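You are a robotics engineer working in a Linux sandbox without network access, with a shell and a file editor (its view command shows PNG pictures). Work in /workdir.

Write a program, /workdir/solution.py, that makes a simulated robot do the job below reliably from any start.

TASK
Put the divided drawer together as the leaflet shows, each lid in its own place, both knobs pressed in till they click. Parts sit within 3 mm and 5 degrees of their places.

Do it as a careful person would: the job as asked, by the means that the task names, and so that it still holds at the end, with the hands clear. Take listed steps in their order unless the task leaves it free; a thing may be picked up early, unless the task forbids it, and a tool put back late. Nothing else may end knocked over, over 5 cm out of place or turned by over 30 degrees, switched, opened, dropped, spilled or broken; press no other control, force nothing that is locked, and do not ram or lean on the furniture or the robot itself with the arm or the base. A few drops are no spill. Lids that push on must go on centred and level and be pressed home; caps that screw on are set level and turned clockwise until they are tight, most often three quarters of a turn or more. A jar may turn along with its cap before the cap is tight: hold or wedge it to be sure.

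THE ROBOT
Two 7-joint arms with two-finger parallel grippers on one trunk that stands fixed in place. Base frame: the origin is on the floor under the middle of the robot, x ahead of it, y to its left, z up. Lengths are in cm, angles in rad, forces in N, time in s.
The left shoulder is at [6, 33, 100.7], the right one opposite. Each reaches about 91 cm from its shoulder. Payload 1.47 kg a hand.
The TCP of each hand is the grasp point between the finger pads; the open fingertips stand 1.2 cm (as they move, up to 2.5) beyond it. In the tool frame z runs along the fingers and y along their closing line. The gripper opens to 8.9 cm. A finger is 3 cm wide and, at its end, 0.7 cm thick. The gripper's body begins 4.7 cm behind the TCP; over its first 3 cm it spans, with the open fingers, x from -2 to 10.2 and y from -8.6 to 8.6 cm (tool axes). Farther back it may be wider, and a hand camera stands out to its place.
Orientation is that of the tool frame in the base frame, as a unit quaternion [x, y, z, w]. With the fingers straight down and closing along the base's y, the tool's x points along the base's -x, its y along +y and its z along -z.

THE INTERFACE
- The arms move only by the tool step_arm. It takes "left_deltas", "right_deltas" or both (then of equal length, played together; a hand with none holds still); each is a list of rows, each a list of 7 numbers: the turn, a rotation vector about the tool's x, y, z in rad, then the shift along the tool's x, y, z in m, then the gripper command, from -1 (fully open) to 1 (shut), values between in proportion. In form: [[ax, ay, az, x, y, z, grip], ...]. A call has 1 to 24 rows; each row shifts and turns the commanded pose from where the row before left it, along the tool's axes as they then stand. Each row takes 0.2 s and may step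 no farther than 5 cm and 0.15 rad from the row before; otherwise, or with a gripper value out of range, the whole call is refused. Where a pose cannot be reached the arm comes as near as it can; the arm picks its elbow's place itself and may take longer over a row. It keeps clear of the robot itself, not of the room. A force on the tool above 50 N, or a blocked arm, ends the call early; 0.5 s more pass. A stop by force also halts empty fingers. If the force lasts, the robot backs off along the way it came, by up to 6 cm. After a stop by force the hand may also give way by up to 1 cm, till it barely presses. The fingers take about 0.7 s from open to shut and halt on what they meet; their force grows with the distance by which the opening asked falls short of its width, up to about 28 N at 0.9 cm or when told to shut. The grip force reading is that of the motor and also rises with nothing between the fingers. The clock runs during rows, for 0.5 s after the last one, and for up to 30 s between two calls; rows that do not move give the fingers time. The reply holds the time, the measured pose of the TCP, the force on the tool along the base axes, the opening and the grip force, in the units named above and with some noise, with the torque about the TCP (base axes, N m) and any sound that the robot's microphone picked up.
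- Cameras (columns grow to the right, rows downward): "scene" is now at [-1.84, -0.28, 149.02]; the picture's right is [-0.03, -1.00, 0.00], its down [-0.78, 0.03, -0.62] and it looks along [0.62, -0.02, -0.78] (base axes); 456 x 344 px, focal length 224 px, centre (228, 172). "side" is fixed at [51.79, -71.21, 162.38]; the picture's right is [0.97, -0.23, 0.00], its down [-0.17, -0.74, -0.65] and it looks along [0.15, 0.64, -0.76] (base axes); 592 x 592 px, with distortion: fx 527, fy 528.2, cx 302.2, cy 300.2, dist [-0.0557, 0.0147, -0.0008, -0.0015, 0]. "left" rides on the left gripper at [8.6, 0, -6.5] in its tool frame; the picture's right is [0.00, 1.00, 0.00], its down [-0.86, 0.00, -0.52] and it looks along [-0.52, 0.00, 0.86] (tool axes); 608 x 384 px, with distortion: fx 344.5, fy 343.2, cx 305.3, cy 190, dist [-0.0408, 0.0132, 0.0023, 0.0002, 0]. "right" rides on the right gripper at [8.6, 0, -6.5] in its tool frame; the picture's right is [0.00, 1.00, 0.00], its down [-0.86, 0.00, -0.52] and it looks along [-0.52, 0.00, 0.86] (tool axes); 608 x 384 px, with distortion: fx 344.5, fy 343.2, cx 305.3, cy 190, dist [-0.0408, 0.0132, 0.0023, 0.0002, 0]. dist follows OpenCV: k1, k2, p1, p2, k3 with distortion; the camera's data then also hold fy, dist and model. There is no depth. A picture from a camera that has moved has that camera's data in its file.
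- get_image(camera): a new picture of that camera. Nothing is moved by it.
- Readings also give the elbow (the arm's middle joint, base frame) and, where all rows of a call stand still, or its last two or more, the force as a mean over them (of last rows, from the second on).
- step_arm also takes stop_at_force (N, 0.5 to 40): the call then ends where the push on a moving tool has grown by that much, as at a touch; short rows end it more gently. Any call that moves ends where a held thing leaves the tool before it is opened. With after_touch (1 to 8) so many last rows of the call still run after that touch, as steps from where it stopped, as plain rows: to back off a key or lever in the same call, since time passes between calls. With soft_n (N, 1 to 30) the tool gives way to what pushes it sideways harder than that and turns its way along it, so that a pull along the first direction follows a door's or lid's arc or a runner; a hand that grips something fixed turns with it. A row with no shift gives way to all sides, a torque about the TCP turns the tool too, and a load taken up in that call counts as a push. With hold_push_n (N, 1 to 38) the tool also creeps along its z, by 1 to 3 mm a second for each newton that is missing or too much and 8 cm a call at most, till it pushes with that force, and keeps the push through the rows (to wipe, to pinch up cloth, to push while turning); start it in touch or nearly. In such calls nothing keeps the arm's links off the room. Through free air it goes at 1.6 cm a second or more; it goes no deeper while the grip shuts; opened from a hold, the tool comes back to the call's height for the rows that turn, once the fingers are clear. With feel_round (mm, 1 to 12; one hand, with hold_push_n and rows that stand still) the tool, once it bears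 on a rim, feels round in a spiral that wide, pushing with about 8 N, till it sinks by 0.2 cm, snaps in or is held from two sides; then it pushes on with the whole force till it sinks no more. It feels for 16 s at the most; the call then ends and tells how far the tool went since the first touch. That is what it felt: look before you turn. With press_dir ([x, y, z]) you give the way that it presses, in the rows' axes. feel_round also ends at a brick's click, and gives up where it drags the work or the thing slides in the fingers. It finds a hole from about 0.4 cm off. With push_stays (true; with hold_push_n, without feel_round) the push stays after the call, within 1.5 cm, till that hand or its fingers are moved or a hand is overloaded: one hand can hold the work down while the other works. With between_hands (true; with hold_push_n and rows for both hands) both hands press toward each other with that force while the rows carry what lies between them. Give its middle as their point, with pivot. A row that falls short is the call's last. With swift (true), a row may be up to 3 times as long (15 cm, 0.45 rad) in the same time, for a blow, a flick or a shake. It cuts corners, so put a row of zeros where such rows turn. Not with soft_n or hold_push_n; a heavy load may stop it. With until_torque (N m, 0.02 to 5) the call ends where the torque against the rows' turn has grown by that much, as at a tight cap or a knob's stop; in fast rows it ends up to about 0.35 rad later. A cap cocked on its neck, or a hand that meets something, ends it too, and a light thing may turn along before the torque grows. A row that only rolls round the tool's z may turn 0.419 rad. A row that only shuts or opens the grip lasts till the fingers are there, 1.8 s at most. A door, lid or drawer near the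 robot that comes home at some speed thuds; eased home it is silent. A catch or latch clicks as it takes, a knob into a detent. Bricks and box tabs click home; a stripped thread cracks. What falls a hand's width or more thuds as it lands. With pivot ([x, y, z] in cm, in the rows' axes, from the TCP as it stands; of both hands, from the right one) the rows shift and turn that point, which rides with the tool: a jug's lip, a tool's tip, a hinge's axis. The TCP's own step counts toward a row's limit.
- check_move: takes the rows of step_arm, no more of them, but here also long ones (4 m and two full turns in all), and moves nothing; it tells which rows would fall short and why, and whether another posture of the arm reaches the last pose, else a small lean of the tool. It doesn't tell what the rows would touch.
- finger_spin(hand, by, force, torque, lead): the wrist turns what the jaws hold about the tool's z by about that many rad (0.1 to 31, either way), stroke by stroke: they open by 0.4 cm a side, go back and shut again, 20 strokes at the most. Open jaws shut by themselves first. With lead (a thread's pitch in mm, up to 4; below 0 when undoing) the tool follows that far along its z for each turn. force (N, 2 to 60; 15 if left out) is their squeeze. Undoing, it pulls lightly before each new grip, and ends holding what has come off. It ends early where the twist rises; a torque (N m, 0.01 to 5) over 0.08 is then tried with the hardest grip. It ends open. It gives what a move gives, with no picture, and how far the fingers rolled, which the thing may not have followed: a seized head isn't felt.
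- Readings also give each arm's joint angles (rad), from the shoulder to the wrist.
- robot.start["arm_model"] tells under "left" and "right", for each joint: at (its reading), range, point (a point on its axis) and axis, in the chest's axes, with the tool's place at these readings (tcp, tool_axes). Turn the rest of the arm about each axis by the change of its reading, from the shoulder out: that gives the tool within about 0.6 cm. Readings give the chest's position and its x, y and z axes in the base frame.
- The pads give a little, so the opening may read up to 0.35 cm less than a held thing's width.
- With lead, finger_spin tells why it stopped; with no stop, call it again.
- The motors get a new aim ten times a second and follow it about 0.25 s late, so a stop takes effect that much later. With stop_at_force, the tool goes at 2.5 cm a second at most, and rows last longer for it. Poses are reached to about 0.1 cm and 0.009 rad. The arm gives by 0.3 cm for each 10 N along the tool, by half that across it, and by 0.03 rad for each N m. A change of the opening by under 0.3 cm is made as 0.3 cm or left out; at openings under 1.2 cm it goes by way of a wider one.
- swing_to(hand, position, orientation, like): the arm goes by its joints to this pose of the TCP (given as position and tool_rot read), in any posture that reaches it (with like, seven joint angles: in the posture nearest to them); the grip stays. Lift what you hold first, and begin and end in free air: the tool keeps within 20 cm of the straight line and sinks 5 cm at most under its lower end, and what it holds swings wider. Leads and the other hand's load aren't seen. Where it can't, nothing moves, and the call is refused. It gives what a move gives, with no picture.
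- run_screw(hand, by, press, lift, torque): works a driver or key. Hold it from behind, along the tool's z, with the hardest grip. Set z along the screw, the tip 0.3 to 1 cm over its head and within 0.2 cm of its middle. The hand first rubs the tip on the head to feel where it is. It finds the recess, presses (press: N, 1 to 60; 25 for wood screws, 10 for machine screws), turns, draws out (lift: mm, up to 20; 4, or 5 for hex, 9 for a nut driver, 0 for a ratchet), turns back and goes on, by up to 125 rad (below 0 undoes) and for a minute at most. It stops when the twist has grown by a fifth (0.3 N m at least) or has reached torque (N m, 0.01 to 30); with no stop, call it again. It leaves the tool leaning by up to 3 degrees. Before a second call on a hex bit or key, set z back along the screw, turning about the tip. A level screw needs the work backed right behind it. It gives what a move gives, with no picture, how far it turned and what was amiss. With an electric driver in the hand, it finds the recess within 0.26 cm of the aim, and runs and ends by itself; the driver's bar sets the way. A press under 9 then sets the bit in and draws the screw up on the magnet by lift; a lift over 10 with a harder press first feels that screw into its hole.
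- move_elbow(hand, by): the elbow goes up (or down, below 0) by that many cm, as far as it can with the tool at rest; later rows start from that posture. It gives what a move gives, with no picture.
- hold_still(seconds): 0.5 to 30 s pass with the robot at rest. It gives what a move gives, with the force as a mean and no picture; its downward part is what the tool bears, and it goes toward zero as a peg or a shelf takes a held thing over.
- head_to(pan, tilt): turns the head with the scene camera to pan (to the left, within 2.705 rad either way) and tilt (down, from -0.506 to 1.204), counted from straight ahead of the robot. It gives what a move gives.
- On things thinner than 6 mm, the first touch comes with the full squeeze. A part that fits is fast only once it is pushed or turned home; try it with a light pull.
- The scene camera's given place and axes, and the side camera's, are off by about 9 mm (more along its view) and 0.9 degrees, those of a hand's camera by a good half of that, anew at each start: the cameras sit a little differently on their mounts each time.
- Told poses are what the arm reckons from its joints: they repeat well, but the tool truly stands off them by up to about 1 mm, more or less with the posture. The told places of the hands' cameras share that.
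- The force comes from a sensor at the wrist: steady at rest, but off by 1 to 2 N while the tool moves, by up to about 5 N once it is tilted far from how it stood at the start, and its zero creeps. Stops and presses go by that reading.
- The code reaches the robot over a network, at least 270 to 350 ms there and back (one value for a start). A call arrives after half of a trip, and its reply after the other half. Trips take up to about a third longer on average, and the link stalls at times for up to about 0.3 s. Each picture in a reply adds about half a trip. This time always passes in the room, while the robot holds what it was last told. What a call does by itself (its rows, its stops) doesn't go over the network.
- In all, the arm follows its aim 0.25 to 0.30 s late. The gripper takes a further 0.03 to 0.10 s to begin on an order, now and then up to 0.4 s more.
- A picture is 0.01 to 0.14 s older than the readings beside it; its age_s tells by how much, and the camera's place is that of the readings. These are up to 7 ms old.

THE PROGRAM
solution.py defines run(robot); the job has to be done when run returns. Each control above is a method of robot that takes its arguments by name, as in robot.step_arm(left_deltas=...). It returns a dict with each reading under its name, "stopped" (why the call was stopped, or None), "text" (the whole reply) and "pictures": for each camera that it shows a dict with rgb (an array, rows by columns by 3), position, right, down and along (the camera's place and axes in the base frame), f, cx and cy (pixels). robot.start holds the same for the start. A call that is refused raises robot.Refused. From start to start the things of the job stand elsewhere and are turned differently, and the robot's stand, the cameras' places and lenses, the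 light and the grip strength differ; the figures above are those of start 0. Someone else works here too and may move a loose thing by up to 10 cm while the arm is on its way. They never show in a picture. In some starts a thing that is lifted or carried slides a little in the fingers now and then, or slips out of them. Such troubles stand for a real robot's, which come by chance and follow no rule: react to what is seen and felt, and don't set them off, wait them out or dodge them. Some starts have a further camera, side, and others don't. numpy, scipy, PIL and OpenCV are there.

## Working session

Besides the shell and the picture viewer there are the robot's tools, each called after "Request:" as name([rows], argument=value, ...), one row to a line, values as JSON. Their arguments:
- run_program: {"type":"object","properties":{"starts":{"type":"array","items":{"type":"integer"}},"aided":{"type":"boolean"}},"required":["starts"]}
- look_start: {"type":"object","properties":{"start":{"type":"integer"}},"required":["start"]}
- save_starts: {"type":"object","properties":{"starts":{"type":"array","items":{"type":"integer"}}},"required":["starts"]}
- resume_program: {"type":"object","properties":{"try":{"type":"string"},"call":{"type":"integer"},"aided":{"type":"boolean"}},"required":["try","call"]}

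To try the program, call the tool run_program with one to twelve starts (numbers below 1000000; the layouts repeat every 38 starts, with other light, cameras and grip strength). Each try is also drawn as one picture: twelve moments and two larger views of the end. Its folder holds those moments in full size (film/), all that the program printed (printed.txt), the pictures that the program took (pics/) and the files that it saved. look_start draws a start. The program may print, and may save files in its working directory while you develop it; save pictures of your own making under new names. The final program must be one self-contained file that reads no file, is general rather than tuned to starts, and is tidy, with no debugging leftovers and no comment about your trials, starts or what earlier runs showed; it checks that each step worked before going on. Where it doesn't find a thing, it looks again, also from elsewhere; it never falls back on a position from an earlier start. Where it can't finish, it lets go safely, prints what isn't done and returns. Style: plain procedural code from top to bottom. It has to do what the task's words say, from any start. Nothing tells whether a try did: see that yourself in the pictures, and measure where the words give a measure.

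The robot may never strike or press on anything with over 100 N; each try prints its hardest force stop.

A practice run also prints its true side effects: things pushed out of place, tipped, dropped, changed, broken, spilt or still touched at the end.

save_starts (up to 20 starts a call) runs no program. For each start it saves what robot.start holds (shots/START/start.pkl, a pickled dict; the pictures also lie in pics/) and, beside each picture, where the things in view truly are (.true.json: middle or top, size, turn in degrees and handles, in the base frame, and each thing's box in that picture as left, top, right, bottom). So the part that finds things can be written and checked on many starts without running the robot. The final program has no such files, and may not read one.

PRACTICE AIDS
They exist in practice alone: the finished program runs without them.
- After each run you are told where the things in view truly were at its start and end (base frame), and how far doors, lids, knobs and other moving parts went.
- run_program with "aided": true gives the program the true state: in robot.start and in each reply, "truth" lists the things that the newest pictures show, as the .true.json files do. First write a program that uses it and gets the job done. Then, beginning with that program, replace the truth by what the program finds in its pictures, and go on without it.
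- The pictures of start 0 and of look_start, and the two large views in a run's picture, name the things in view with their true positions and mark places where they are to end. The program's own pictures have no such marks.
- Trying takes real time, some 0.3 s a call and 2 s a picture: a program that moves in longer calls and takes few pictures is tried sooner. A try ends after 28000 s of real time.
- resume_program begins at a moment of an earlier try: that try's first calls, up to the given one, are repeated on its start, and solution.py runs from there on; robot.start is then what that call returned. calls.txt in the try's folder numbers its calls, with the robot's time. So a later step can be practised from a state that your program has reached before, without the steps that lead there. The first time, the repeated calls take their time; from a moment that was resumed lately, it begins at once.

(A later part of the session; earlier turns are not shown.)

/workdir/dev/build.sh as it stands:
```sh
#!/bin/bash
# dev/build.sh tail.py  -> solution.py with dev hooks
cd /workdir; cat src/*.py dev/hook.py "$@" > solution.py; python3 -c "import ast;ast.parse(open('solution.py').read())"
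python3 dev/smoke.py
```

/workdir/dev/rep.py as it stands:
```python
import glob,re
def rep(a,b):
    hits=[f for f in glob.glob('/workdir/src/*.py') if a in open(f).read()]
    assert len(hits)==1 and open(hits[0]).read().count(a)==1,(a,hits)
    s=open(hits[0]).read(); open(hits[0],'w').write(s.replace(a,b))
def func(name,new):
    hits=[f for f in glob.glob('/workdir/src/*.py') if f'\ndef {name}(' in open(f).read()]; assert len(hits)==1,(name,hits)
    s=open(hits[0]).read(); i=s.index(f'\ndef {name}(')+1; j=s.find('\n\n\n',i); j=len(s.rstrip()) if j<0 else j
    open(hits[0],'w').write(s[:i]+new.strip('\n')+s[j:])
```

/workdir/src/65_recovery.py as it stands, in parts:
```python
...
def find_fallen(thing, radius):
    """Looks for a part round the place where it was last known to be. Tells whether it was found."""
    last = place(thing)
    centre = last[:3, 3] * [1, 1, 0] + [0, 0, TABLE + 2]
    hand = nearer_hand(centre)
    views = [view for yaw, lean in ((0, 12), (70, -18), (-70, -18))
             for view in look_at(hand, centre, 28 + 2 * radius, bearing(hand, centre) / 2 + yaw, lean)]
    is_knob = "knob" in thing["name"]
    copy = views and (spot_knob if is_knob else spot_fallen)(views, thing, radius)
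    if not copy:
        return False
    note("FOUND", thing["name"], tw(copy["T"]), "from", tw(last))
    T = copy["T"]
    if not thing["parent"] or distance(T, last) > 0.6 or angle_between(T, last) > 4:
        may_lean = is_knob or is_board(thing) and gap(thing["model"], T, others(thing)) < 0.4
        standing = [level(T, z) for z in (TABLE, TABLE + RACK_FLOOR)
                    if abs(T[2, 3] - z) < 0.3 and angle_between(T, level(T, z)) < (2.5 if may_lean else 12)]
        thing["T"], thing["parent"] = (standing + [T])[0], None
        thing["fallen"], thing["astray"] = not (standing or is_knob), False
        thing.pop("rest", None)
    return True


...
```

Request:
resume_program(try="043_start456", call=466)

```text
start 456: the program ran to its end; ended at 1273 s after 104 calls; force stops 0; side effects: none; picture: runs/046_start456/film.png
truly, at the start (base frame, cm): drawer bottom middle [73.4, 10.9, 74.5], turned 27.0 degrees; left drawer side middle [72.7, 28.5, 78.1], turned -90.0 degrees; right drawer side middle [75.7, -16.5, 78.1], turned -90.0 degrees; drawer back middle [72.0, 42.0, 77.6], turned 0.0 degrees; oak drawer front middle [72.0, 47.0, 78.1], turned 0.0 degrees; long divider middle [72.0, 37.5, 76.6], turned 0.0 degrees; long divider middle [72.0, 33.0, 76.6], turned 0.0 degrees; short divider middle [75.0, -21.0, 76.6], turned 0.0 degrees; short divider middle [75.0, -25.5, 76.6], turned 0.0 degrees; short divider middle [75.0, -30.0, 76.6], turned 0.0 degrees; short divider middle [75.0, -34.5, 76.6], turned 0.0 degrees; walnut lid middle [58.2, -42.0, 75.3], turned 77.0 degrees; maple lid middle [61.2, -33.3, 75.3], turned 172.0 degrees; cherry lid middle [88.2, -10.6, 75.3], turned 14.0 degrees; walnut knob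 middle [58.1, -7.9, 76.9], turned -90.0 degrees; walnut knob middle [58.1, -13.1, 76.9], turned -90.0 degrees
truly, at the end (base frame, cm): drawer bottom middle [63.7, 9.4, 74.5], turned 93.0 degrees; left drawer side middle [63.2, 22.7, 77.5], turned -88.0 degrees; right drawer side middle [64.0, -3.8, 77.5], turned -88.0 degrees; drawer back middle [70.9, 9.7, 78.0], turned -88.0 degrees; oak drawer front middle [54.4, 9.1, 77.5], turned -88.0 degrees; long divider middle [65.5, 9.5, 77.0], turned -88.0 degrees; long divider middle [60.3, 9.3, 77.0], turned -88.0 degrees; short divider middle [62.7, 17.2, 77.0], turned 2.0 degrees; short divider middle [62.8, 12.0, 77.0], turned 2.0 degrees; short divider middle [75.0, -30.0, 76.6], turned 0.0 degrees; short divider middle [75.0, -34.5, 76.6], turned 0.0 degrees; walnut lid middle [58.2, -42.0, 75.3], turned 77.0 degrees; maple lid middle [61.2, -33.3, 75.3], turned 172.0 degrees; cherry lid middle [88.2, -10.6, 75.3], turned 14.0 degrees; walnut knob middle [58.1, -7.9, 76.9], turned -90.0 degrees; walnut knob middle [58.1, -13.1, 76.9], turned -90.0 degrees
```

```bash
cd /workdir; for r in 045_start455 046_start456; do cut -c1-150 runs/$r/log.txt | grep -v "fallen?\|  step\|  tail\|in hand" | head -40; echo; done
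```

```text
[153] SETBACK resumed
[160] FOUND back [ 62.051  38.691  76.139   0.067  28.026 177.56 ] from [  62.1     37.      80.5     -0.102   -0.039 -179.945]
[160] DRAW OUT back shove left [-5.7    0.024  0.   ] [ 77.714  39.545  81.712 178.46   -0.     23.495]
[173] FOUND back [ 57.938  36.519  75.873   0.047  74.714 163.675] from [ 57.051  38.713  76.139   0.067  28.026 177.56 ]
[173] DRAW OUT back drag left [-3.     0.004  0.   ] [ 57.941  38.786  81.791 180.      0.     -0.   ]
[177] SETBACK the fingers found nothing to drag
[188] FOUND back [ 57.924  36.505  75.818   0.12   75.347 163.394] from [ 57.938  36.519  75.873   0.047  74.714 163.675]
[188] DRAW OUT back shove left [-3.7    0.006  0.   ] [ 73.416  38.76   80.192 180.     -0.      0.   ]
[202] FOUND back [ 55.069  36.536  75.806  -0.05   72.246 164.614] from [ 54.924  36.51   75.818   0.12   75.347 163.394]
[202] STAND UP back left 1.1 [ 10.412  -0.      5.489   0.    180.      0.   ]
[206] take back left [-0.054 -0.035 -0.064  0.179 -0.249  0.363] 0.898 0.795 167
[211] gripped 1.09 26.4 [-1.52 -0.56 -0.39]
[212]   first 0.057 [-0.001 -0.109 -0.051  0.011  0.073 -0.288]
[213] PUT DOWN back left [ 54.959 -24.491  74.      0.      0.     90.   ]
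[216] STOP step_arm stopped in row 22 (left hand): the force on the tool changed by as much as was asked; the commanded pose now lies on the row's lin
[216]   down back [-0.059 -0.026  0.012  0.     0.278  0.081] [ 0.7 -0.7  0.6 22.   4.  -2. ]
[228] FOUND back [ 54.957 -24.41   74.166  -0.194  -0.31   90.266] from [ 54.985 -24.55   74.     -0.      0.     90.081]
[232] find drawer 0.781 [ 0.247 -0.161  0.056 -0.112 -0.021  0.778] 0.767
[234]   inspect left side [-0.19  0.03  0.01] [-0.19  0.09  0.05] 0.747 253 0.785 [53.516  5.184  1.559]
[238]   inspect right side [-0.35 -0.12  0.03] [-0.35 -0.06  0.11] 0.831 308 0.795 [53.438  5.324  1.696]
[238] PUT back right 1.896 [  2.5     0.      5.189 180.      0.      0.   ] [ 7.5  0.   1.   0.   0.  90. ]
[243] take back right [-0.122  0.045  0.034 -0.169 -0.005 -0.096] 0.983 0.961 401
[248] gripped 1.09 26.8 [-0.13  0.51  0.3 ]
[249]   first 0.857 [-0.007  0.064  0.011 -0.003  0.035  0.109]
[254]   sight 0.874 [ 0.008 -0.006  0.055 -0.212 -0.083  0.02 ] held [-0.017  0.079 -0.012  0.004  0.016  0.015] 0.88
[273]   over [ 0.01   0.003  4.925 -0.158  0.094 -0.224]
[286]   inspect back [ 0.04 -0.02  0.21] [ 0.07 -0.03 -0.25] 0.932 324 0.829 [53.403  5.347  1.686]

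[452] SETBACK resumed
[458] FOUND short divider 2 [72.89  -4.418 74.2    0.376  0.678  4.046] from [70.    -4.    84.     0.029 -0.045  0.188]
[462] find drawer 0.767 [ 0.027 -0.352 -0.108  0.048  0.011  0.611] 0.769
[462] SETBACK the short divider 2 cannot be set aside
[466] STAND UP short divider 2 right 0.6 [  4.274   0.      3.383 178.46   -0.     23.495]
[470] take short divider 2 right [ 0.001  0.008 -0.054  0.391 -0.208 -0.049] 1.0 1.0 107
[475] gripped 0.6 26.2 [0.32 0.23 0.67]
[476]   first 0.953 [-0.021  0.069  0.018 -0.011  0.095  0.029]
[477] PUT DOWN short divider 2 right [ 65.045 -14.976  74.      0.      0.     90.   ]
[480] STOP step_arm stopped in row 22 (right hand): the force on the tool changed by as much as was asked; the commanded pose now lies on the row's li
[480]   down short divider 2 [-0.07  -0.039 -0.031 -0.171  0.087  0.059] [ 0.4  0.7  1.8 -8.   0.   4. ]
[489] FOUND short divider 2 [ 65.092 -14.983  74.25    0.547  -0.359  90.207] from [ 65.084 -15.046  74.     -0.     -0.     90.059]
[493] find drawer 0.784 [ 0.011  0.005 -0.108  0.004  0.034  0.   ] 0.766
[493] PUT short divider 2 right 2.81 [ -0.169   0.      3.955 179.562  -0.     12.556] [-0.55  2.6   1.    0.    0.    0.  ]
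[499] take short divider 2 right [-0.011  0.05   0.022 -0.     0.019 -0.058] 1.0 1.0 149
[504] gripped 0.6 26.4 [-0.03  0.69  1.03]
[505]   first 0.989 [-0.028  0.072 -0.039 -0.005 -0.001  0.03 ]
[510]   sight 0.866 [-0.027  0.019  0.142 -0.002 -0.077  0.169] held [-0.034  0.074 -0.003 -0.003  0.004  0.006] 0.943
[514]   over [ 0.022 -0.047  6.754 -0.179 -0.14   0.108]
[556]   inspect short divider 2 [ 0.12 -0.    0.13] [-0.01 -0.02  0.01] 0.985 133 0.892 [63.576  9.497  2.207]
```

```bash
cd /workdir; python3 - <<'E'
exec(open('/workdir/dev/rep.py').read())
rep('if abs(T[2, 3] - z) < 0.3 and angle_between','if -0.25 < T[2, 3] - z < 0.4 and angle_between')
E
sed -i 's/^DROP_SHARE = .*/DROP_SHARE = 0.33/' dev/r8.py; dev/build.sh dev/r8.py; cp -r src /tmp/src_047; cat dev/r10.py
```

```text
UNDEFINED k in top
smoke ok
# practice of drops: the fingers are opened in mid-carry
DROPS = {}
_begin8 = begin
def begin(robot):
    _begin8(robot)
    rnd = np.random.default_rng(int(abs(sum(robot.start['left_position'] + robot.start['right_position'])) * 100))
    names = ['left side', 'right side', 'back', 'front', 'long divider 1', 'long divider 2'] + [f'short divider {k}' for k in (1, 2, 3, 4)] + list(LID_COLOURS)
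    DROPS.update({n: int(rnd.integers(5, 24)) for n in KNOBS})
    note('DROPS', str(DROPS))
DROP_SHARE = 0.4
_play = play
def play(hand, poses, rest=0, **options):
    thing, poses = held_by(hand), list(poses)
    if thing and thing['name'] in DROPS and poses:
        k = DROPS[thing['name']]
        if k >= len(poses):
            DROPS[thing['name']] -= len(poses)
        else:
            del DROPS[thing['name']]
            ps = [tool(hand)] + poses[:k + 2]
            tws = [to_twist(inverse(a) @ b) for a, b in zip(ps, ps[1:])]
            wide = float(1 - 2 * (opening(hand) + 0.7) / OPEN)
            rows = [[*map(float, t[3:]), *map(float, t[:3] / 100), 1.0 if i < k else wide] for i, t in enumerate(tws)][-24:]
            job.reading = job.robot.step_arm(**{hand + "_deltas": (rows + [[0.0] * 6 + [wide]] * 2)[-24:]})
            note('DROPPED', thing['name'], tw(place(thing)))
            _play(hand, [], rest=3)
            return 'the held thing left the tool'
    return _play(hand, poses, rest, **options)
```

Request:
run_program(starts=[467,468,469,470,471,472,473,474,475,476,477,478])

```text
start 467: the program ran to its end; ended at 2291 s after 1068 calls; force stops 0; side effects: none; picture: runs/047_start467/film.png
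truly, at the start (base frame, cm): drawer bottom middle [67.6, -5.8, 74.5], turned 93.0 degrees; left drawer side middle [62.7, 23.5, 78.1], turned -90.0 degrees; right drawer side middle [65.7, -21.5, 78.1], turned -90.0 degrees; drawer back middle [62.0, 37.0, 77.6], turned 0.0 degrees; oak drawer front middle [62.0, 42.0, 78.1], turned 0.0 degrees; long divider middle [62.0, 32.5, 76.6], turned 0.0 degrees; long divider middle [62.0, 28.0, 76.6], turned 0.0 degrees; short divider middle [65.0, -26.0, 76.6], turned 0.0 degrees; short divider middle [65.0, -30.5, 76.6], turned 0.0 degrees; short divider middle [65.0, -35.0, 76.6], turned 0.0 degrees; short divider middle [65.0, -39.5, 76.6], turned 0.0 degrees; walnut lid middle [49.5, -35.0, 75.3], turned 11.0 degrees; maple lid middle [50.9, -44.7, 75.3], turned -121.0 degrees; cherry lid middle [48.6, -4.3, 75.3], turned -118.0 degrees; walnut knob middle [48.1, -12.9, 76.9], turned -90.0 degrees; walnut knob middle [48.1, -18.1, 76.9], turned -90.0 degrees
truly, at the end (base frame, cm): drawer bottom middle [64.1, 6.3, 74.5], turned 91.0 degrees; left drawer side middle [64.2, 19.6, 77.5], turned -90.0 degrees; right drawer side middle [64.5, -6.9, 77.5], turned -90.0 degrees; drawer back middle [71.7, 6.3, 78.0], turned -89.0 degrees; oak drawer front middle [55.1, 6.3, 77.5], turned -89.0 degrees; long divider middle [66.3, 6.3, 77.0], turned -89.0 degrees; long divider middle [61.1, 6.3, 77.0], turned -89.0 degrees; short divider middle [63.6, 14.1, 77.0], turned -180.0 degrees; short divider middle [63.7, 8.9, 77.0], turned -180.0 degrees; short divider middle [63.7, 3.7, 77.0], turned 0.0 degrees; short divider middle [63.8, -1.5, 77.0], turned -180.0 degrees; walnut lid middle [63.6, 11.5, 79.6], turned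 1.0 degrees; maple lid middle [63.7, 6.3, 79.6], turned -179.0 degrees; cherry lid middle [63.7, 1.1, 79.6], turned -180.0 degrees; walnut knob middle [53.5, 1.1, 77.8], turned -89.0 degrees; walnut knob middle [53.4, 11.5, 77.8], turned -89.0 degrees
The drawer is put together.

start 468: the program ran to its end; ended at 679 s after 300 calls; force stops 0; side effects: none; picture: runs/047_start468/film.png
truly, at the start (base frame, cm): drawer bottom middle [54.3, 15.6, 74.5], turned 6.0 degrees; left drawer side middle [47.7, 28.5, 78.1], turned -90.0 degrees; right drawer side middle [50.7, -16.5, 78.1], turned -90.0 degrees; drawer back middle [47.0, 42.0, 77.6], turned 0.0 degrees; oak drawer front middle [47.0, 47.0, 78.1], turned 0.0 degrees; long divider middle [47.0, 37.5, 76.6], turned 0.0 degrees; long divider middle [47.0, 33.0, 76.6], turned 0.0 degrees; short divider middle [50.0, -21.0, 76.6], turned 0.0 degrees; short divider middle [50.0, -25.5, 76.6], turned 0.0 degrees; short divider middle [50.0, -30.0, 76.6], turned 0.0 degrees; short divider middle [50.0, -34.5, 76.6], turned 0.0 degrees; walnut lid middle [35.5, -25.6, 75.3], turned 115.0 degrees; maple lid middle [35.7, -39.1, 75.3], turned 173.0 degrees; cherry lid middle [45.9, -47.2, 75.3], turned 149.0 degrees; walnut knob middle [33.1, -7.9, 76.9], turned -90.0 degrees; walnut knob middle [33.1, -13.1, 76.9], turned -90.0 degrees
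truly, at the end (base frame, cm): drawer bottom middle [38.6, 10.2, 74.5], turned -90.0 degrees; left drawer side middle [38.8, 23.4, 77.5], turned -91.0 degrees; right drawer side middle [38.4, -3.2, 77.5], turned -90.0 degrees; drawer back middle [45.9, 10.0, 78.0], turned -91.0 degrees; oak drawer front middle [28.1, -22.4, 77.5], turned 90.0 degrees; long divider middle [47.0, 37.5, 76.6], turned 0.0 degrees; long divider middle [47.0, 33.0, 76.6], turned 0.0 degrees; short divider middle [50.0, -21.0, 76.6], turned 0.0 degrees; short divider middle [50.0, -25.5, 76.6], turned 0.0 degrees; short divider middle [50.0, -30.0, 76.6], turned 0.0 degrees; short divider middle [50.0, -34.5, 76.6], turned 0.0 degrees; walnut lid middle [35.5, -25.6, 75.3], turned 115.0 degrees; maple lid middle [35.7, -39.1, 75.3], turned 173.0 degrees; cherry lid middle [45.9, -47.2, 75.3], turned 149.0 degrees; walnut knob middle [33.1, -7.9, 76.9], turned -90.0 degrees; walnut knob middle [33.1, -13.1, 76.9], turned -90.0 degrees
Not finished: the right arm does not get there. Not in place: front, long divider 1, long divider 2, short divider 1, short divider 2, short divider 3, short divider 4, maple lid, walnut lid, cherry lid, left knob, right knob
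The hands could not be cleared: the right arm does not get there.

start 469: the program crashed; ended at 1058 s after 447 calls; force stops 0; side effects: none; picture: runs/047_start469/film.png
truly, at the start (base frame, cm): drawer bottom middle [76.3, 5.4, 74.5], turned -71.0 degrees; left drawer side middle [67.7, 28.5, 78.1], turned -90.0 degrees; right drawer side middle [70.7, -16.5, 78.1], turned -90.0 degrees; drawer back middle [67.0, 42.0, 77.6], turned 0.0 degrees; oak drawer front middle [67.0, 47.0, 78.1], turned 0.0 degrees; long divider middle [67.0, 37.5, 76.6], turned 0.0 degrees; long divider middle [67.0, 33.0, 76.6], turned 0.0 degrees; short divider middle [70.0, -21.0, 76.6], turned 0.0 degrees; short divider middle [70.0, -25.5, 76.6], turned 0.0 degrees; short divider middle [70.0, -30.0, 76.6], turned 0.0 degrees; short divider middle [70.0, -34.5, 76.6], turned 0.0 degrees; walnut lid middle [55.6, -31.8, 75.3], turned 154.0 degrees; maple lid middle [60.8, -43.0, 75.3], turned -98.0 degrees; cherry lid middle [59.3, 16.0, 75.3], turned -84.0 degrees; walnut knob middle [53.1, -7.9, 76.9], turned -90.0 degrees; walnut knob middle [53.1, -13.1, 76.9], turned -90.0 degrees
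truly, at the end (base frame, cm): drawer bottom middle [58.2, 10.3, 74.5], turned -88.0 degrees; left drawer side middle [58.0, 23.5, 77.5], turned -88.0 degrees; right drawer side middle [58.6, -3.0, 77.5], turned -89.0 degrees; drawer back middle [65.7, 10.4, 78.0], turned -89.0 degrees; oak drawer front middle [49.1, 10.0, 77.5], turned -89.0 degrees; long divider middle [67.0, 37.5, 76.6], turned 0.0 degrees; long divider middle [67.0, 33.0, 76.6], turned 0.0 degrees; short divider middle [70.0, -21.0, 76.6], turned 0.0 degrees; short divider middle [70.0, -25.5, 76.6], turned 0.0 degrees; short divider middle [70.0, -30.0, 76.6], turned 0.0 degrees; short divider middle [70.0, -34.5, 76.6], turned 0.0 degrees; walnut lid middle [55.6, -31.8, 75.3], turned 154.0 degrees; maple lid middle [60.8, -43.0, 75.3], turned -98.0 degrees; cherry lid middle [57.0, -21.0, 75.3], turned 180.0 degrees; walnut knob middle [53.1, -7.9, 76.9], turned -90.0 degrees; walnut knob middle [53.1, -13.1, 76.9], turned -90.0 degrees
Traceback (most recent call last):
  File "solution.py", line 2505, in run
    add_boards_and_lids()
    ~~~~~~~~~~~~~~~~~~~^^
  File "solution.py", line 2485, in add_boards_and_lids
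    checkpoint(f"s{len(drawer_parts()) - 2}")
    ~~~~~~~~~~^^^^^^^^^^^^^^^^^^^^^^^^^^^^^^^
  File "solution.py", line 2552, in checkpoint
    pickle.dump((DEV['calls'], d), open(f'ck_{name}.pkl', 'wb')); note('CHECKPOINT', name, 'cpu', time.process_time() - DEV['t0'], 'robot time', job.reading['time_s'])
    ~~~~~~~~~~~^^^^^^^^^^^^^^^^^^^^^^^^^^^^^^^^^^^^^^^^^^^^^^^^^
_pickle.PicklingError: Can't pickle <function drag at 0x7f5e101a39c0>: import of module '<run_path>' failed

start 470: the program crashed; ended at 709 s after 292 calls; force stops 0; side effects: none; picture: runs/047_start470/film.png
truly, at the start (base frame, cm): drawer bottom middle [62.6, 8.3, 74.5], turned 80.0 degrees; left drawer side middle [62.7, 28.5, 78.1], turned -90.0 degrees; right drawer side middle [65.7, -16.5, 78.1], turned -90.0 degrees; drawer back middle [62.0, 42.0, 77.6], turned 0.0 degrees; oak drawer front middle [62.0, 47.0, 78.1], turned 0.0 degrees; long divider middle [62.0, 37.5, 76.6], turned 0.0 degrees; long divider middle [62.0, 33.0, 76.6], turned 0.0 degrees; short divider middle [65.0, -21.0, 76.6], turned 0.0 degrees; short divider middle [65.0, -25.5, 76.6], turned 0.0 degrees; short divider middle [65.0, -30.0, 76.6], turned 0.0 degrees; short divider middle [65.0, -34.5, 76.6], turned 0.0 degrees; walnut lid middle [47.3, -24.8, 75.3], turned 8.0 degrees; maple lid middle [47.2, -44.9, 75.3], turned -38.0 degrees; cherry lid middle [50.6, -34.9, 75.3], turned 96.0 degrees; walnut knob middle [48.1, -7.9, 76.9], turned -90.0 degrees; walnut knob middle [48.1, -13.1, 76.9], turned -90.0 degrees
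truly, at the end (base frame, cm): drawer bottom middle [53.6, 10.0, 74.5], turned 93.0 degrees; left drawer side middle [53.1, 23.3, 77.5], turned -87.0 degrees; right drawer side middle [54.2, -3.3, 77.5], turned -87.0 degrees; drawer back middle [61.0, 10.4, 78.0], turned -88.0 degrees; oak drawer front middle [62.0, 47.0, 78.1], turned 0.0 degrees; long divider middle [62.0, 37.4, 76.6], turned 0.0 degrees; long divider middle [62.0, 33.0, 76.6], turned 0.0 degrees; short divider middle [65.0, -21.0, 76.6], turned 0.0 degrees; short divider middle [65.0, -25.5, 76.6], turned 0.0 degrees; short divider middle [65.0, -30.0, 76.6], turned 0.0 degrees; short divider middle [65.0, -34.5, 76.6], turned 0.0 degrees; walnut lid middle [47.3, -24.8, 75.3], turned 8.0 degrees; maple lid middle [47.2, -44.9, 75.3], turned -38.0 degrees; cherry lid middle [50.6, -34.9, 75.3], turned 96.0 degrees; walnut knob middle [48.1, -7.9, 76.9], turned -90.0 degrees; walnut knob middle [48.1, -13.1, 76.9], turned -90.0 degrees
Traceback (most recent call last):
  File "solution.py", line 2505, in run
    add_boards_and_lids()
    ~~~~~~~~~~~~~~~~~~~^^
  File "solution.py", line 2485, in add_boards_and_lids
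    checkpoint(f"s{len(drawer_parts()) - 2}")
    ~~~~~~~~~~^^^^^^^^^^^^^^^^^^^^^^^^^^^^^^^
  File "solution.py", line 2552, in checkpoint
    pickle.dump((DEV['calls'], d), open(f'ck_{name}.pkl', 'wb')); note('CHECKPOINT', name, 'cpu', time.process_time() - DEV['t0'], 'robot time', job.reading['time_s'])
    ~~~~~~~~~~~^^^^^^^^^^^^^^^^^^^^^^^^^^^^^^^^^^^^^^^^^^^^^^^^^
_pickle.PicklingError: Can't pickle <function shove at 0x7f53b6063a60>: import of module '<run_path>' failed

start 471: the program ran to its end; ended at 2019 s after 1013 calls; force stops 0; side effects: none; picture: runs/047_start471/film.png
truly, at the start (base frame, cm): drawer bottom middle [69.6, 3.7, 74.5], turned -95.0 degrees; left drawer side middle [62.7, 23.5, 78.1], turned -90.0 degrees; right drawer side middle [65.7, -21.5, 78.1], turned -90.0 degrees; drawer back middle [62.0, 37.0, 77.6], turned 0.0 degrees; oak drawer front middle [62.0, 42.0, 78.1], turned 0.0 degrees; long divider middle [62.0, 32.5, 76.6], turned 0.0 degrees; long divider middle [62.0, 28.0, 76.6], turned 0.0 degrees; short divider middle [65.0, -26.0, 76.6], turned 0.0 degrees; short divider middle [65.0, -30.5, 76.6], turned 0.0 degrees; short divider middle [65.0, -35.0, 76.6], turned 0.0 degrees; short divider middle [65.0, -39.5, 76.6], turned 0.0 degrees; walnut lid middle [46.2, -4.0, 75.3], turned -11.0 degrees; maple lid middle [63.4, -49.0, 75.3], turned -53.0 degrees; cherry lid middle [50.9, 4.0, 75.3], turned 153.0 degrees; walnut knob middle [48.1, -12.9, 76.9], turned -90.0 degrees; walnut knob middle [48.1, -18.1, 76.9], turned -90.0 degrees
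truly, at the end (base frame, cm): drawer bottom middle [64.1, 5.4, 74.5], turned -89.0 degrees; left drawer side middle [64.1, 18.7, 77.5], turned -89.0 degrees; right drawer side middle [64.7, -7.9, 77.5], turned -89.0 degrees; drawer back middle [71.8, 5.5, 78.0], turned -89.0 degrees; oak drawer front middle [55.2, 5.2, 77.5], turned -89.0 degrees; long divider middle [66.3, 5.4, 77.0], turned -89.0 degrees; long divider middle [61.1, 5.3, 77.0], turned -89.0 degrees; short divider middle [63.5, 13.2, 77.0], turned 1.0 degrees; short divider middle [63.7, 8.0, 77.0], turned 1.0 degrees; short divider middle [63.8, 2.8, 77.0], turned 1.0 degrees; short divider middle [63.9, -2.4, 77.0], turned 1.0 degrees; walnut lid middle [63.6, 10.6, 79.6], turned -89.0 degrees; maple lid middle [63.7, 5.4, 79.6], turned 1.0 degrees; cherry lid middle [63.9, 0.2, 79.6], turned 92.0 degrees; walnut knob middle [53.6, 0.0, 77.8], turned -89.0 degrees; walnut knob middle [53.4, 10.4, 77.8], turned -89.0 degrees
The drawer is put together.

start 472: the program ran to its end; ended at 1544 s after 735 calls; force stops 0; side effects: none; picture: runs/047_start472/film.png
truly, at the start (base frame, cm): drawer bottom middle [74.9, 14.1, 74.5], turned -103.0 degrees; left drawer side middle [72.7, 38.5, 78.1], turned -90.0 degrees; right drawer side middle [75.7, -6.5, 78.1], turned -90.0 degrees; drawer back middle [72.0, 52.0, 77.6], turned 0.0 degrees; oak drawer front middle [72.0, 57.0, 78.1], turned 0.0 degrees; long divider middle [72.0, 47.5, 76.6], turned 0.0 degrees; long divider middle [72.0, 43.0, 76.6], turned 0.0 degrees; short divider middle [75.0, -11.0, 76.6], turned 0.0 degrees; short divider middle [75.0, -15.5, 76.6], turned 0.0 degrees; short divider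 middle [75.0, -20.0, 76.6], turned 0.0 degrees; short divider middle [75.0, -24.5, 76.6], turned 0.0 degrees; walnut lid middle [64.7, -33.4, 75.3], turned 112.0 degrees; maple lid middle [78.6, -37.5, 75.3], turned 55.0 degrees; cherry lid middle [59.3, 28.0, 75.3], turned -178.0 degrees; walnut knob middle [58.1, 2.1, 76.9], turned -90.0 degrees; walnut knob middle [58.1, -3.1, 76.9], turned -90.0 degrees
truly, at the end (base frame, cm): drawer bottom middle [63.6, 20.6, 74.5], turned -89.0 degrees; left drawer side middle [63.5, 33.8, 77.5], turned -89.0 degrees; right drawer side middle [64.0, 7.3, 77.5], turned -89.0 degrees; drawer back middle [71.1, 20.7, 78.0], turned -89.0 degrees; oak drawer front middle [54.5, 20.4, 77.5], turned -89.0 degrees; long divider middle [65.6, 20.6, 77.0], turned -89.0 degrees; long divider middle [60.4, 20.5, 77.0], turned -89.0 degrees; short divider middle [62.9, 28.3, 77.0], turned 1.0 degrees; short divider middle [63.0, 23.1, 77.0], turned -179.0 degrees; short divider middle [63.1, 18.0, 77.0], turned 1.0 degrees; short divider middle [63.1, 12.8, 77.0], turned 1.0 degrees; walnut lid middle [64.7, -33.4, 75.3], turned 112.0 degrees; maple lid middle [73.4, -15.5, 75.7], turned 45.0 degrees; cherry lid middle [62.1, -11.0, 75.3], turned 180.0 degrees; walnut knob middle [58.1, 2.1, 76.9], turned -90.0 degrees; walnut knob middle [58.1, -3.1, 76.9], turned -90.0 degrees
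Not finished: the maple lid lies where it cannot be gripped. Not in place: maple lid, walnut lid, cherry lid, left knob, right knob

start 473: the program ran to its end; ended at 2098 s after 1014 calls; force stops 0; side effects: none; picture: runs/047_start473/film.png
truly, at the start (base frame, cm): drawer bottom middle [55.5, 11.8, 74.5], turned -72.0 degrees; left drawer side middle [57.7, 38.5, 78.1], turned -90.0 degrees; right drawer side middle [60.7, -6.5, 78.1], turned -90.0 degrees; drawer back middle [57.0, 52.0, 77.6], turned 0.0 degrees; oak drawer front middle [57.0, 57.0, 78.1], turned 0.0 degrees; long divider middle [57.0, 47.5, 76.6], turned 0.0 degrees; long divider middle [57.0, 43.0, 76.6], turned 0.0 degrees; short divider middle [60.0, -11.0, 76.6], turned 0.0 degrees; short divider middle [60.0, -15.5, 76.6], turned 0.0 degrees; short divider middle [60.0, -20.0, 76.6], turned 0.0 degrees; short divider middle [60.0, -24.5, 76.6], turned 0.0 degrees; walnut lid middle [47.4, -18.4, 75.3], turned 173.0 degrees; maple lid middle [61.9, -38.6, 75.3], turned -11.0 degrees; cherry lid middle [40.3, -11.8, 75.3], turned -95.0 degrees; walnut knob middle [43.1, 2.1, 76.9], turned -90.0 degrees; walnut knob middle [43.1, -3.1, 76.9], turned -90.0 degrees
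truly, at the end (base frame, cm): drawer bottom middle [59.5, 20.3, 74.5], turned -91.0 degrees; left drawer side middle [60.1, 33.6, 77.5], turned -91.0 degrees; right drawer side middle [59.6, 7.1, 77.5], turned -91.0 degrees; drawer back middle [67.2, 20.2, 78.0], turned -91.0 degrees; oak drawer front middle [50.6, 20.6, 77.5], turned -91.0 degrees; long divider middle [61.8, 20.3, 77.0], turned -91.0 degrees; long divider middle [56.6, 20.4, 77.0], turned -91.0 degrees; short divider middle [59.3, 28.2, 77.0], turned -1.0 degrees; short divider middle [59.2, 23.0, 77.0], turned -1.0 degrees; short divider middle [59.1, 17.8, 77.0], turned -1.0 degrees; short divider middle [59.0, 12.6, 77.0], turned -1.0 degrees; walnut lid middle [59.3, 25.6, 79.6], turned -91.0 degrees; maple lid middle [59.1, 20.4, 79.6], turned 89.0 degrees; cherry lid middle [59.0, 15.2, 79.6], turned -1.0 degrees; walnut knob middle [49.0, 25.8, 77.8], turned -91.0 degrees; walnut knob middle [48.8, 15.4, 77.8], turned -91.0 degrees
The drawer is put together.

start 474: the program crashed; ended at 717 s after 299 calls; force stops 0; side effects: none; picture: runs/047_start474/film.png
truly, at the start (base frame, cm): drawer bottom middle [59.6, 7.5, 74.5], turned 155.0 degrees; left drawer side middle [62.7, 23.5, 78.1], turned -90.0 degrees; right drawer side middle [65.7, -21.5, 78.1], turned -90.0 degrees; drawer back middle [62.0, 37.0, 77.6], turned 0.0 degrees; oak drawer front middle [62.0, 42.0, 78.1], turned 0.0 degrees; long divider middle [62.0, 32.5, 76.6], turned 0.0 degrees; long divider middle [62.0, 28.0, 76.6], turned 0.0 degrees; short divider middle [65.0, -26.0, 76.6], turned 0.0 degrees; short divider middle [65.0, -30.5, 76.6], turned 0.0 degrees; short divider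 middle [65.0, -35.0, 76.6], turned 0.0 degrees; short divider middle [65.0, -39.5, 76.6], turned 0.0 degrees; walnut lid middle [68.2, -53.6, 75.3], turned 86.0 degrees; maple lid middle [48.6, -38.3, 75.3], turned 24.0 degrees; cherry lid middle [50.8, -25.9, 75.3], turned -156.0 degrees; walnut knob middle [48.1, -12.9, 76.9], turned -90.0 degrees; walnut knob middle [48.1, -18.1, 76.9], turned -90.0 degrees
truly, at the end (base frame, cm): drawer bottom middle [53.8, 5.1, 74.5], turned 92.0 degrees; left drawer side middle [53.5, 18.4, 77.5], turned -89.0 degrees; right drawer side middle [54.2, -8.3, 77.5], turned -88.0 degrees; drawer back middle [61.3, 5.2, 78.0], turned -88.0 degrees; oak drawer front middle [62.0, 42.0, 78.1], turned 0.0 degrees; long divider middle [62.0, 32.5, 76.6], turned 0.0 degrees; long divider middle [62.0, 28.0, 76.6], turned 0.0 degrees; short divider middle [65.0, -26.0, 76.6], turned 0.0 degrees; short divider middle [65.0, -30.5, 76.6], turned 0.0 degrees; short divider middle [65.0, -35.0, 76.6], turned 0.0 degrees; short divider middle [65.0, -39.5, 76.6], turned 0.0 degrees; walnut lid middle [68.2, -53.6, 75.3], turned 86.0 degrees; maple lid middle [48.6, -38.3, 75.3], turned 24.0 degrees; cherry lid middle [50.8, -25.9, 75.3], turned -156.0 degrees; walnut knob middle [48.1, -12.9, 76.9], turned -90.0 degrees; walnut knob middle [48.1, -18.1, 76.9], turned -90.0 degrees
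Traceback (most recent call last):
  File "solution.py", line 2505, in run
    add_boards_and_lids()
    ~~~~~~~~~~~~~~~~~~~^^
  File "solution.py", line 2485, in add_boards_and_lids
    checkpoint(f"s{len(drawer_parts()) - 2}")
    ~~~~~~~~~~^^^^^^^^^^^^^^^^^^^^^^^^^^^^^^^
  File "solution.py", line 2552, in checkpoint
    pickle.dump((DEV['calls'], d), open(f'ck_{name}.pkl', 'wb')); note('CHECKPOINT', name, 'cpu', time.process_time() - DEV['t0'], 'robot time', job.reading['time_s'])
    ~~~~~~~~~~~^^^^^^^^^^^^^^^^^^^^^^^^^^^^^^^^^^^^^^^^^^^^^^^^^
_pickle.PicklingError: Can't pickle <function drag at 0x7fb75cb9f9c0>: import of module '<run_path>' failed

start 475: the program ran to its end; ended at 1895 s after 847 calls; force stops 0; side effects: none; picture: runs/047_start475/film.png
truly, at the start (base frame, cm): drawer bottom middle [75.2, 1.8, 74.5], turned -172.0 degrees; left drawer side middle [72.7, 23.5, 78.1], turned -90.0 degrees; right drawer side middle [75.7, -21.5, 78.1], turned -90.0 degrees; drawer back middle [72.0, 37.0, 77.6], turned 0.0 degrees; oak drawer front middle [72.0, 42.0, 78.1], turned 0.0 degrees; long divider middle [72.0, 32.5, 76.6], turned 0.0 degrees; long divider middle [72.0, 28.0, 76.6], turned 0.0 degrees; short divider middle [75.0, -26.0, 76.6], turned 0.0 degrees; short divider middle [75.0, -30.5, 76.6], turned 0.0 degrees; short divider middle [75.0, -35.0, 76.6], turned 0.0 degrees; short divider middle [75.0, -39.5, 76.6], turned 0.0 degrees; walnut lid middle [69.8, -12.8, 75.3], turned -107.0 degrees; maple lid middle [58.5, -27.1, 75.3], turned -8.0 degrees; cherry lid middle [71.4, -51.4, 75.3], turned -112.0 degrees; walnut knob middle [58.1, -12.9, 76.9], turned -90.0 degrees; walnut knob middle [58.1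, -18.1, 76.9], turned -90.0 degrees
truly, at the end (base frame, cm): drawer bottom middle [63.9, 4.8, 74.5], turned 89.0 degrees; left drawer side middle [64.0, 18.0, 77.5], turned -91.0 degrees; right drawer side middle [63.8, -8.5, 77.5], turned -91.0 degrees; drawer back middle [71.3, 4.7, 78.0], turned -91.0 degrees; oak drawer front middle [54.7, 4.9, 77.5], turned -91.0 degrees; long divider middle [65.8, 4.7, 77.0], turned -91.0 degrees; long divider middle [60.6, 4.8, 77.0], turned 89.0 degrees; short divider middle [63.3, 12.6, 77.0], turned -1.0 degrees; short divider middle [63.2, 7.4, 77.0], turned -1.0 degrees; short divider middle [63.2, 2.2, 77.0], turned 179.0 degrees; short divider middle [69.5, -10.1, 76.0], turned -1.0 degrees; walnut lid middle [62.3, -34.9, 75.3], turned -91.0 degrees; maple lid middle [58.5, -27.1, 75.3], turned -8.0 degrees; cherry lid middle [71.4, -51.4, 75.3], turned -112.0 degrees; walnut knob middle [58.1, -12.9, 76.9], turned -90.0 degrees; walnut knob middle [58.1, -18.1, 76.9], turned -90.0 degrees
Not finished: the short divider 4 lies where it cannot be gripped. Not in place: short divider 4, maple lid, walnut lid, cherry lid, left knob, right knob

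start 476: the program ran to its end; ended at 1930 s after 950 calls; force stops 0; side effects: none; picture: runs/047_start476/film.png
truly, at the start (base frame, cm): drawer bottom middle [41.6, 9.8, 74.5], turned 96.0 degrees; left drawer side middle [47.7, 28.5, 78.1], turned -90.0 degrees; right drawer side middle [50.7, -16.5, 78.1], turned -90.0 degrees; drawer back middle [47.0, 42.0, 77.6], turned 0.0 degrees; oak drawer front middle [47.0, 47.0, 78.1], turned 0.0 degrees; long divider middle [47.0, 37.5, 76.6], turned 0.0 degrees; long divider middle [47.0, 33.0, 76.6], turned 0.0 degrees; short divider middle [50.0, -21.0, 76.6], turned 0.0 degrees; short divider middle [50.0, -25.5, 76.6], turned 0.0 degrees; short divider middle [50.0, -30.0, 76.6], turned 0.0 degrees; short divider middle [50.0, -34.5, 76.6], turned 0.0 degrees; walnut lid middle [35.8, -38.1, 75.3], turned 59.0 degrees; maple lid middle [58.4, -44.8, 75.3], turned -165.0 degrees; cherry lid middle [56.1, -8.4, 75.3], turned 150.0 degrees; walnut knob middle [33.1, -7.9, 76.9], turned -90.0 degrees; walnut knob middle [33.1, -13.1, 76.9], turned -90.0 degrees
truly, at the end (base frame, cm): drawer bottom middle [49.0, 11.2, 74.5], turned 90.0 degrees; left drawer side middle [49.2, 24.5, 77.5], turned -90.0 degrees; right drawer side middle [49.5, -2.0, 77.5], turned -90.0 degrees; drawer back middle [56.7, 11.3, 78.0], turned -90.0 degrees; oak drawer front middle [40.1, 11.2, 77.5], turned -90.0 degrees; long divider middle [51.3, 11.3, 77.0], turned -90.0 degrees; long divider middle [46.1, 11.2, 77.0], turned -90.0 degrees; short divider middle [48.6, 19.1, 77.0], turned 0.0 degrees; short divider middle [48.6, 13.9, 77.0], turned 0.0 degrees; short divider middle [48.7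, 8.7, 77.0], turned -180.0 degrees; short divider middle [48.7, 3.5, 77.0], turned 0.0 degrees; walnut lid middle [48.6, 16.5, 79.6], turned -179.0 degrees; maple lid middle [48.7, 11.3, 79.6], turned -89.0 degrees; cherry lid middle [48.7, 6.1, 79.6], turned -90.0 degrees; walnut knob middle [38.5, 6.0, 77.8], turned -90.0 degrees; walnut knob middle [38.4, 16.4, 77.8], turned -90.0 degrees
The drawer is put together.

start 477: the program ran to its end; ended at 2386 s after 1115 calls; force stops 0; side effects: none; picture: runs/047_start477/film.png
truly, at the start (base frame, cm): drawer bottom middle [62.2, 10.1, 74.5], turned 153.0 degrees; left drawer side middle [62.7, 28.5, 78.1], turned -90.0 degrees; right drawer side middle [65.7, -16.5, 78.1], turned -90.0 degrees; drawer back middle [62.0, 42.0, 77.6], turned 0.0 degrees; oak drawer front middle [62.0, 47.0, 78.1], turned 0.0 degrees; long divider middle [62.0, 37.5, 76.6], turned 0.0 degrees; long divider middle [62.0, 33.0, 76.6], turned 0.0 degrees; short divider middle [65.0, -21.0, 76.6], turned 0.0 degrees; short divider middle [65.0, -25.5, 76.6], turned 0.0 degrees; short divider middle [65.0, -30.0, 76.6], turned 0.0 degrees; short divider middle [65.0, -34.5, 76.6], turned 0.0 degrees; walnut lid middle [62.2, -43.6, 75.3], turned 125.0 degrees; maple lid middle [54.4, -43.1, 75.3], turned -180.0 degrees; cherry lid middle [45.3, -28.9, 75.3], turned -45.0 degrees; walnut knob middle [48.1, -7.9, 76.9], turned -90.0 degrees; walnut knob middle [48.1, -13.1, 76.9], turned -90.0 degrees
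truly, at the end (base frame, cm): drawer bottom middle [64.5, 11.1, 74.5], turned 91.0 degrees; left drawer side middle [64.4, 24.3, 77.5], turned -89.0 degrees; right drawer side middle [65.0, -2.2, 77.5], turned -89.0 degrees; drawer back middle [72.1, 11.2, 78.0], turned -89.0 degrees; oak drawer front middle [55.5, 10.9, 77.5], turned -89.0 degrees; long divider middle [66.7, 11.1, 77.0], turned 91.0 degrees; long divider middle [61.5, 11.0, 77.0], turned -89.0 degrees; short divider middle [63.9, 18.8, 77.0], turned -179.0 degrees; short divider middle [64.0, 13.6, 77.0], turned 1.0 degrees; short divider middle [64.1, 8.4, 77.0], turned 1.0 degrees; short divider middle [64.2, 3.2, 77.0], turned 1.0 degrees; walnut lid middle [63.9, 16.2, 79.6], turned -179.0 degrees; maple lid middle [64.1, 11.1, 79.6], turned -179.0 degrees; cherry lid middle [64.2, 5.8, 79.6], turned -89.0 degrees; walnut knob middle [54.0, 5.7, 77.8], turned -89.0 degrees; walnut knob middle [53.8, 16.1, 77.8], turned -89.0 degrees
The drawer is put together.

start 478: the program ran to its end; ended at 2478 s after 1148 calls; force stops 0; side effects: none; picture: runs/047_start478/film.png
truly, at the start (base frame, cm): drawer bottom middle [80.3, 5.8, 74.5], turned -99.0 degrees; left drawer side middle [67.7, 28.5, 78.1], turned -90.0 degrees; right drawer side middle [70.7, -16.5, 78.1], turned -90.0 degrees; drawer back middle [67.0, 42.0, 77.6], turned 0.0 degrees; oak drawer front middle [67.0, 47.0, 78.1], turned 0.0 degrees; long divider middle [67.0, 37.5, 76.6], turned 0.0 degrees; long divider middle [67.0, 33.0, 76.6], turned 0.0 degrees; short divider middle [70.0, -21.0, 76.6], turned 0.0 degrees; short divider middle [70.0, -25.5, 76.6], turned 0.0 degrees; short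 divider middle [70.0, -30.0, 76.6], turned 0.0 degrees; short divider middle [70.0, -34.5, 76.6], turned 0.0 degrees; walnut lid middle [54.5, 6.3, 75.3], turned 65.0 degrees; maple lid middle [56.6, -22.8, 75.3], turned 65.0 degrees; cherry lid middle [63.9, 8.2, 75.3], turned 45.0 degrees; walnut knob middle [53.1, -7.9, 76.9], turned -90.0 degrees; walnut knob middle [53.1, -13.1, 76.9], turned -90.0 degrees
truly, at the end (base frame, cm): drawer bottom middle [69.5, 10.2, 74.5], turned -92.0 degrees; left drawer side middle [70.3, 23.4, 77.5], turned -92.0 degrees; right drawer side middle [69.3, -3.0, 77.5], turned -92.0 degrees; drawer back middle [77.1, 9.9, 78.0], turned -92.0 degrees; oak drawer front middle [60.6, 10.5, 77.5], turned -92.0 degrees; long divider middle [71.7, 10.1, 77.0], turned -92.0 degrees; long divider middle [66.5, 10.3, 77.0], turned -92.0 degrees; short divider middle [69.4, 18.0, 77.0], turned -2.0 degrees; short divider middle [69.2, 12.8, 77.0], turned 178.0 degrees; short divider middle [69.0, 7.6, 77.0], turned -2.0 degrees; short divider middle [68.8, 2.4, 77.0], turned -2.0 degrees; walnut lid middle [69.3, 15.4, 79.6], turned -3.0 degrees; maple lid middle [69.1, 10.2, 79.6], turned 88.0 degrees; cherry lid middle [68.9, 5.0, 79.6], turned 178.0 degrees; walnut knob middle [58.7, 5.4, 77.8], turned -92.0 degrees; walnut knob middle [59.1, 15.8, 77.8], turned -92.0 degrees
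The drawer is put together.
```

```bash
cd /workdir; ls; wc -l src/*; python3 dev/final.py; ls runs | tail -20
```

```text
dev
pics
runs
shots
solution.py
src
start0
v
   145 src/10_geometry.py
   162 src/20_models.py
   301 src/30_vision.py
   293 src/40_arms.py
   226 src/50_survey.py
   413 src/60_handling.py
   373 src/65_recovery.py
   483 src/70_assembly.py
   114 src/90_run.py
  2510 total
unused globals ['run']
shadows in rotation {'k'}
shadows in match {'k'}
shadows in match_rows {'k'}
shadows in fit {'k'}
shadows in search {'k'}
shadows in line {'k'}
UNDEFINED in move {'pace', 'rest'}
UNDEFINED in nudge {'pace', 'rest'}
shadows in fresh_edges {'k'}
shadows in stroke_kernel {'k'}
shadows in likely_poses {'k'}
shadows in steps {'k'}
2461 lines; longest 120 ; over 125: 0 ; over 120: 0
043_start464
043_start465
043_start466
044_start455
044_start456
044_start462
045_start455
046_start456
047_start467
047_start468
047_start469
047_start470
047_start471
047_start472
047_start473
047_start474
047_start475
047_start476
047_start477
047_start478
```

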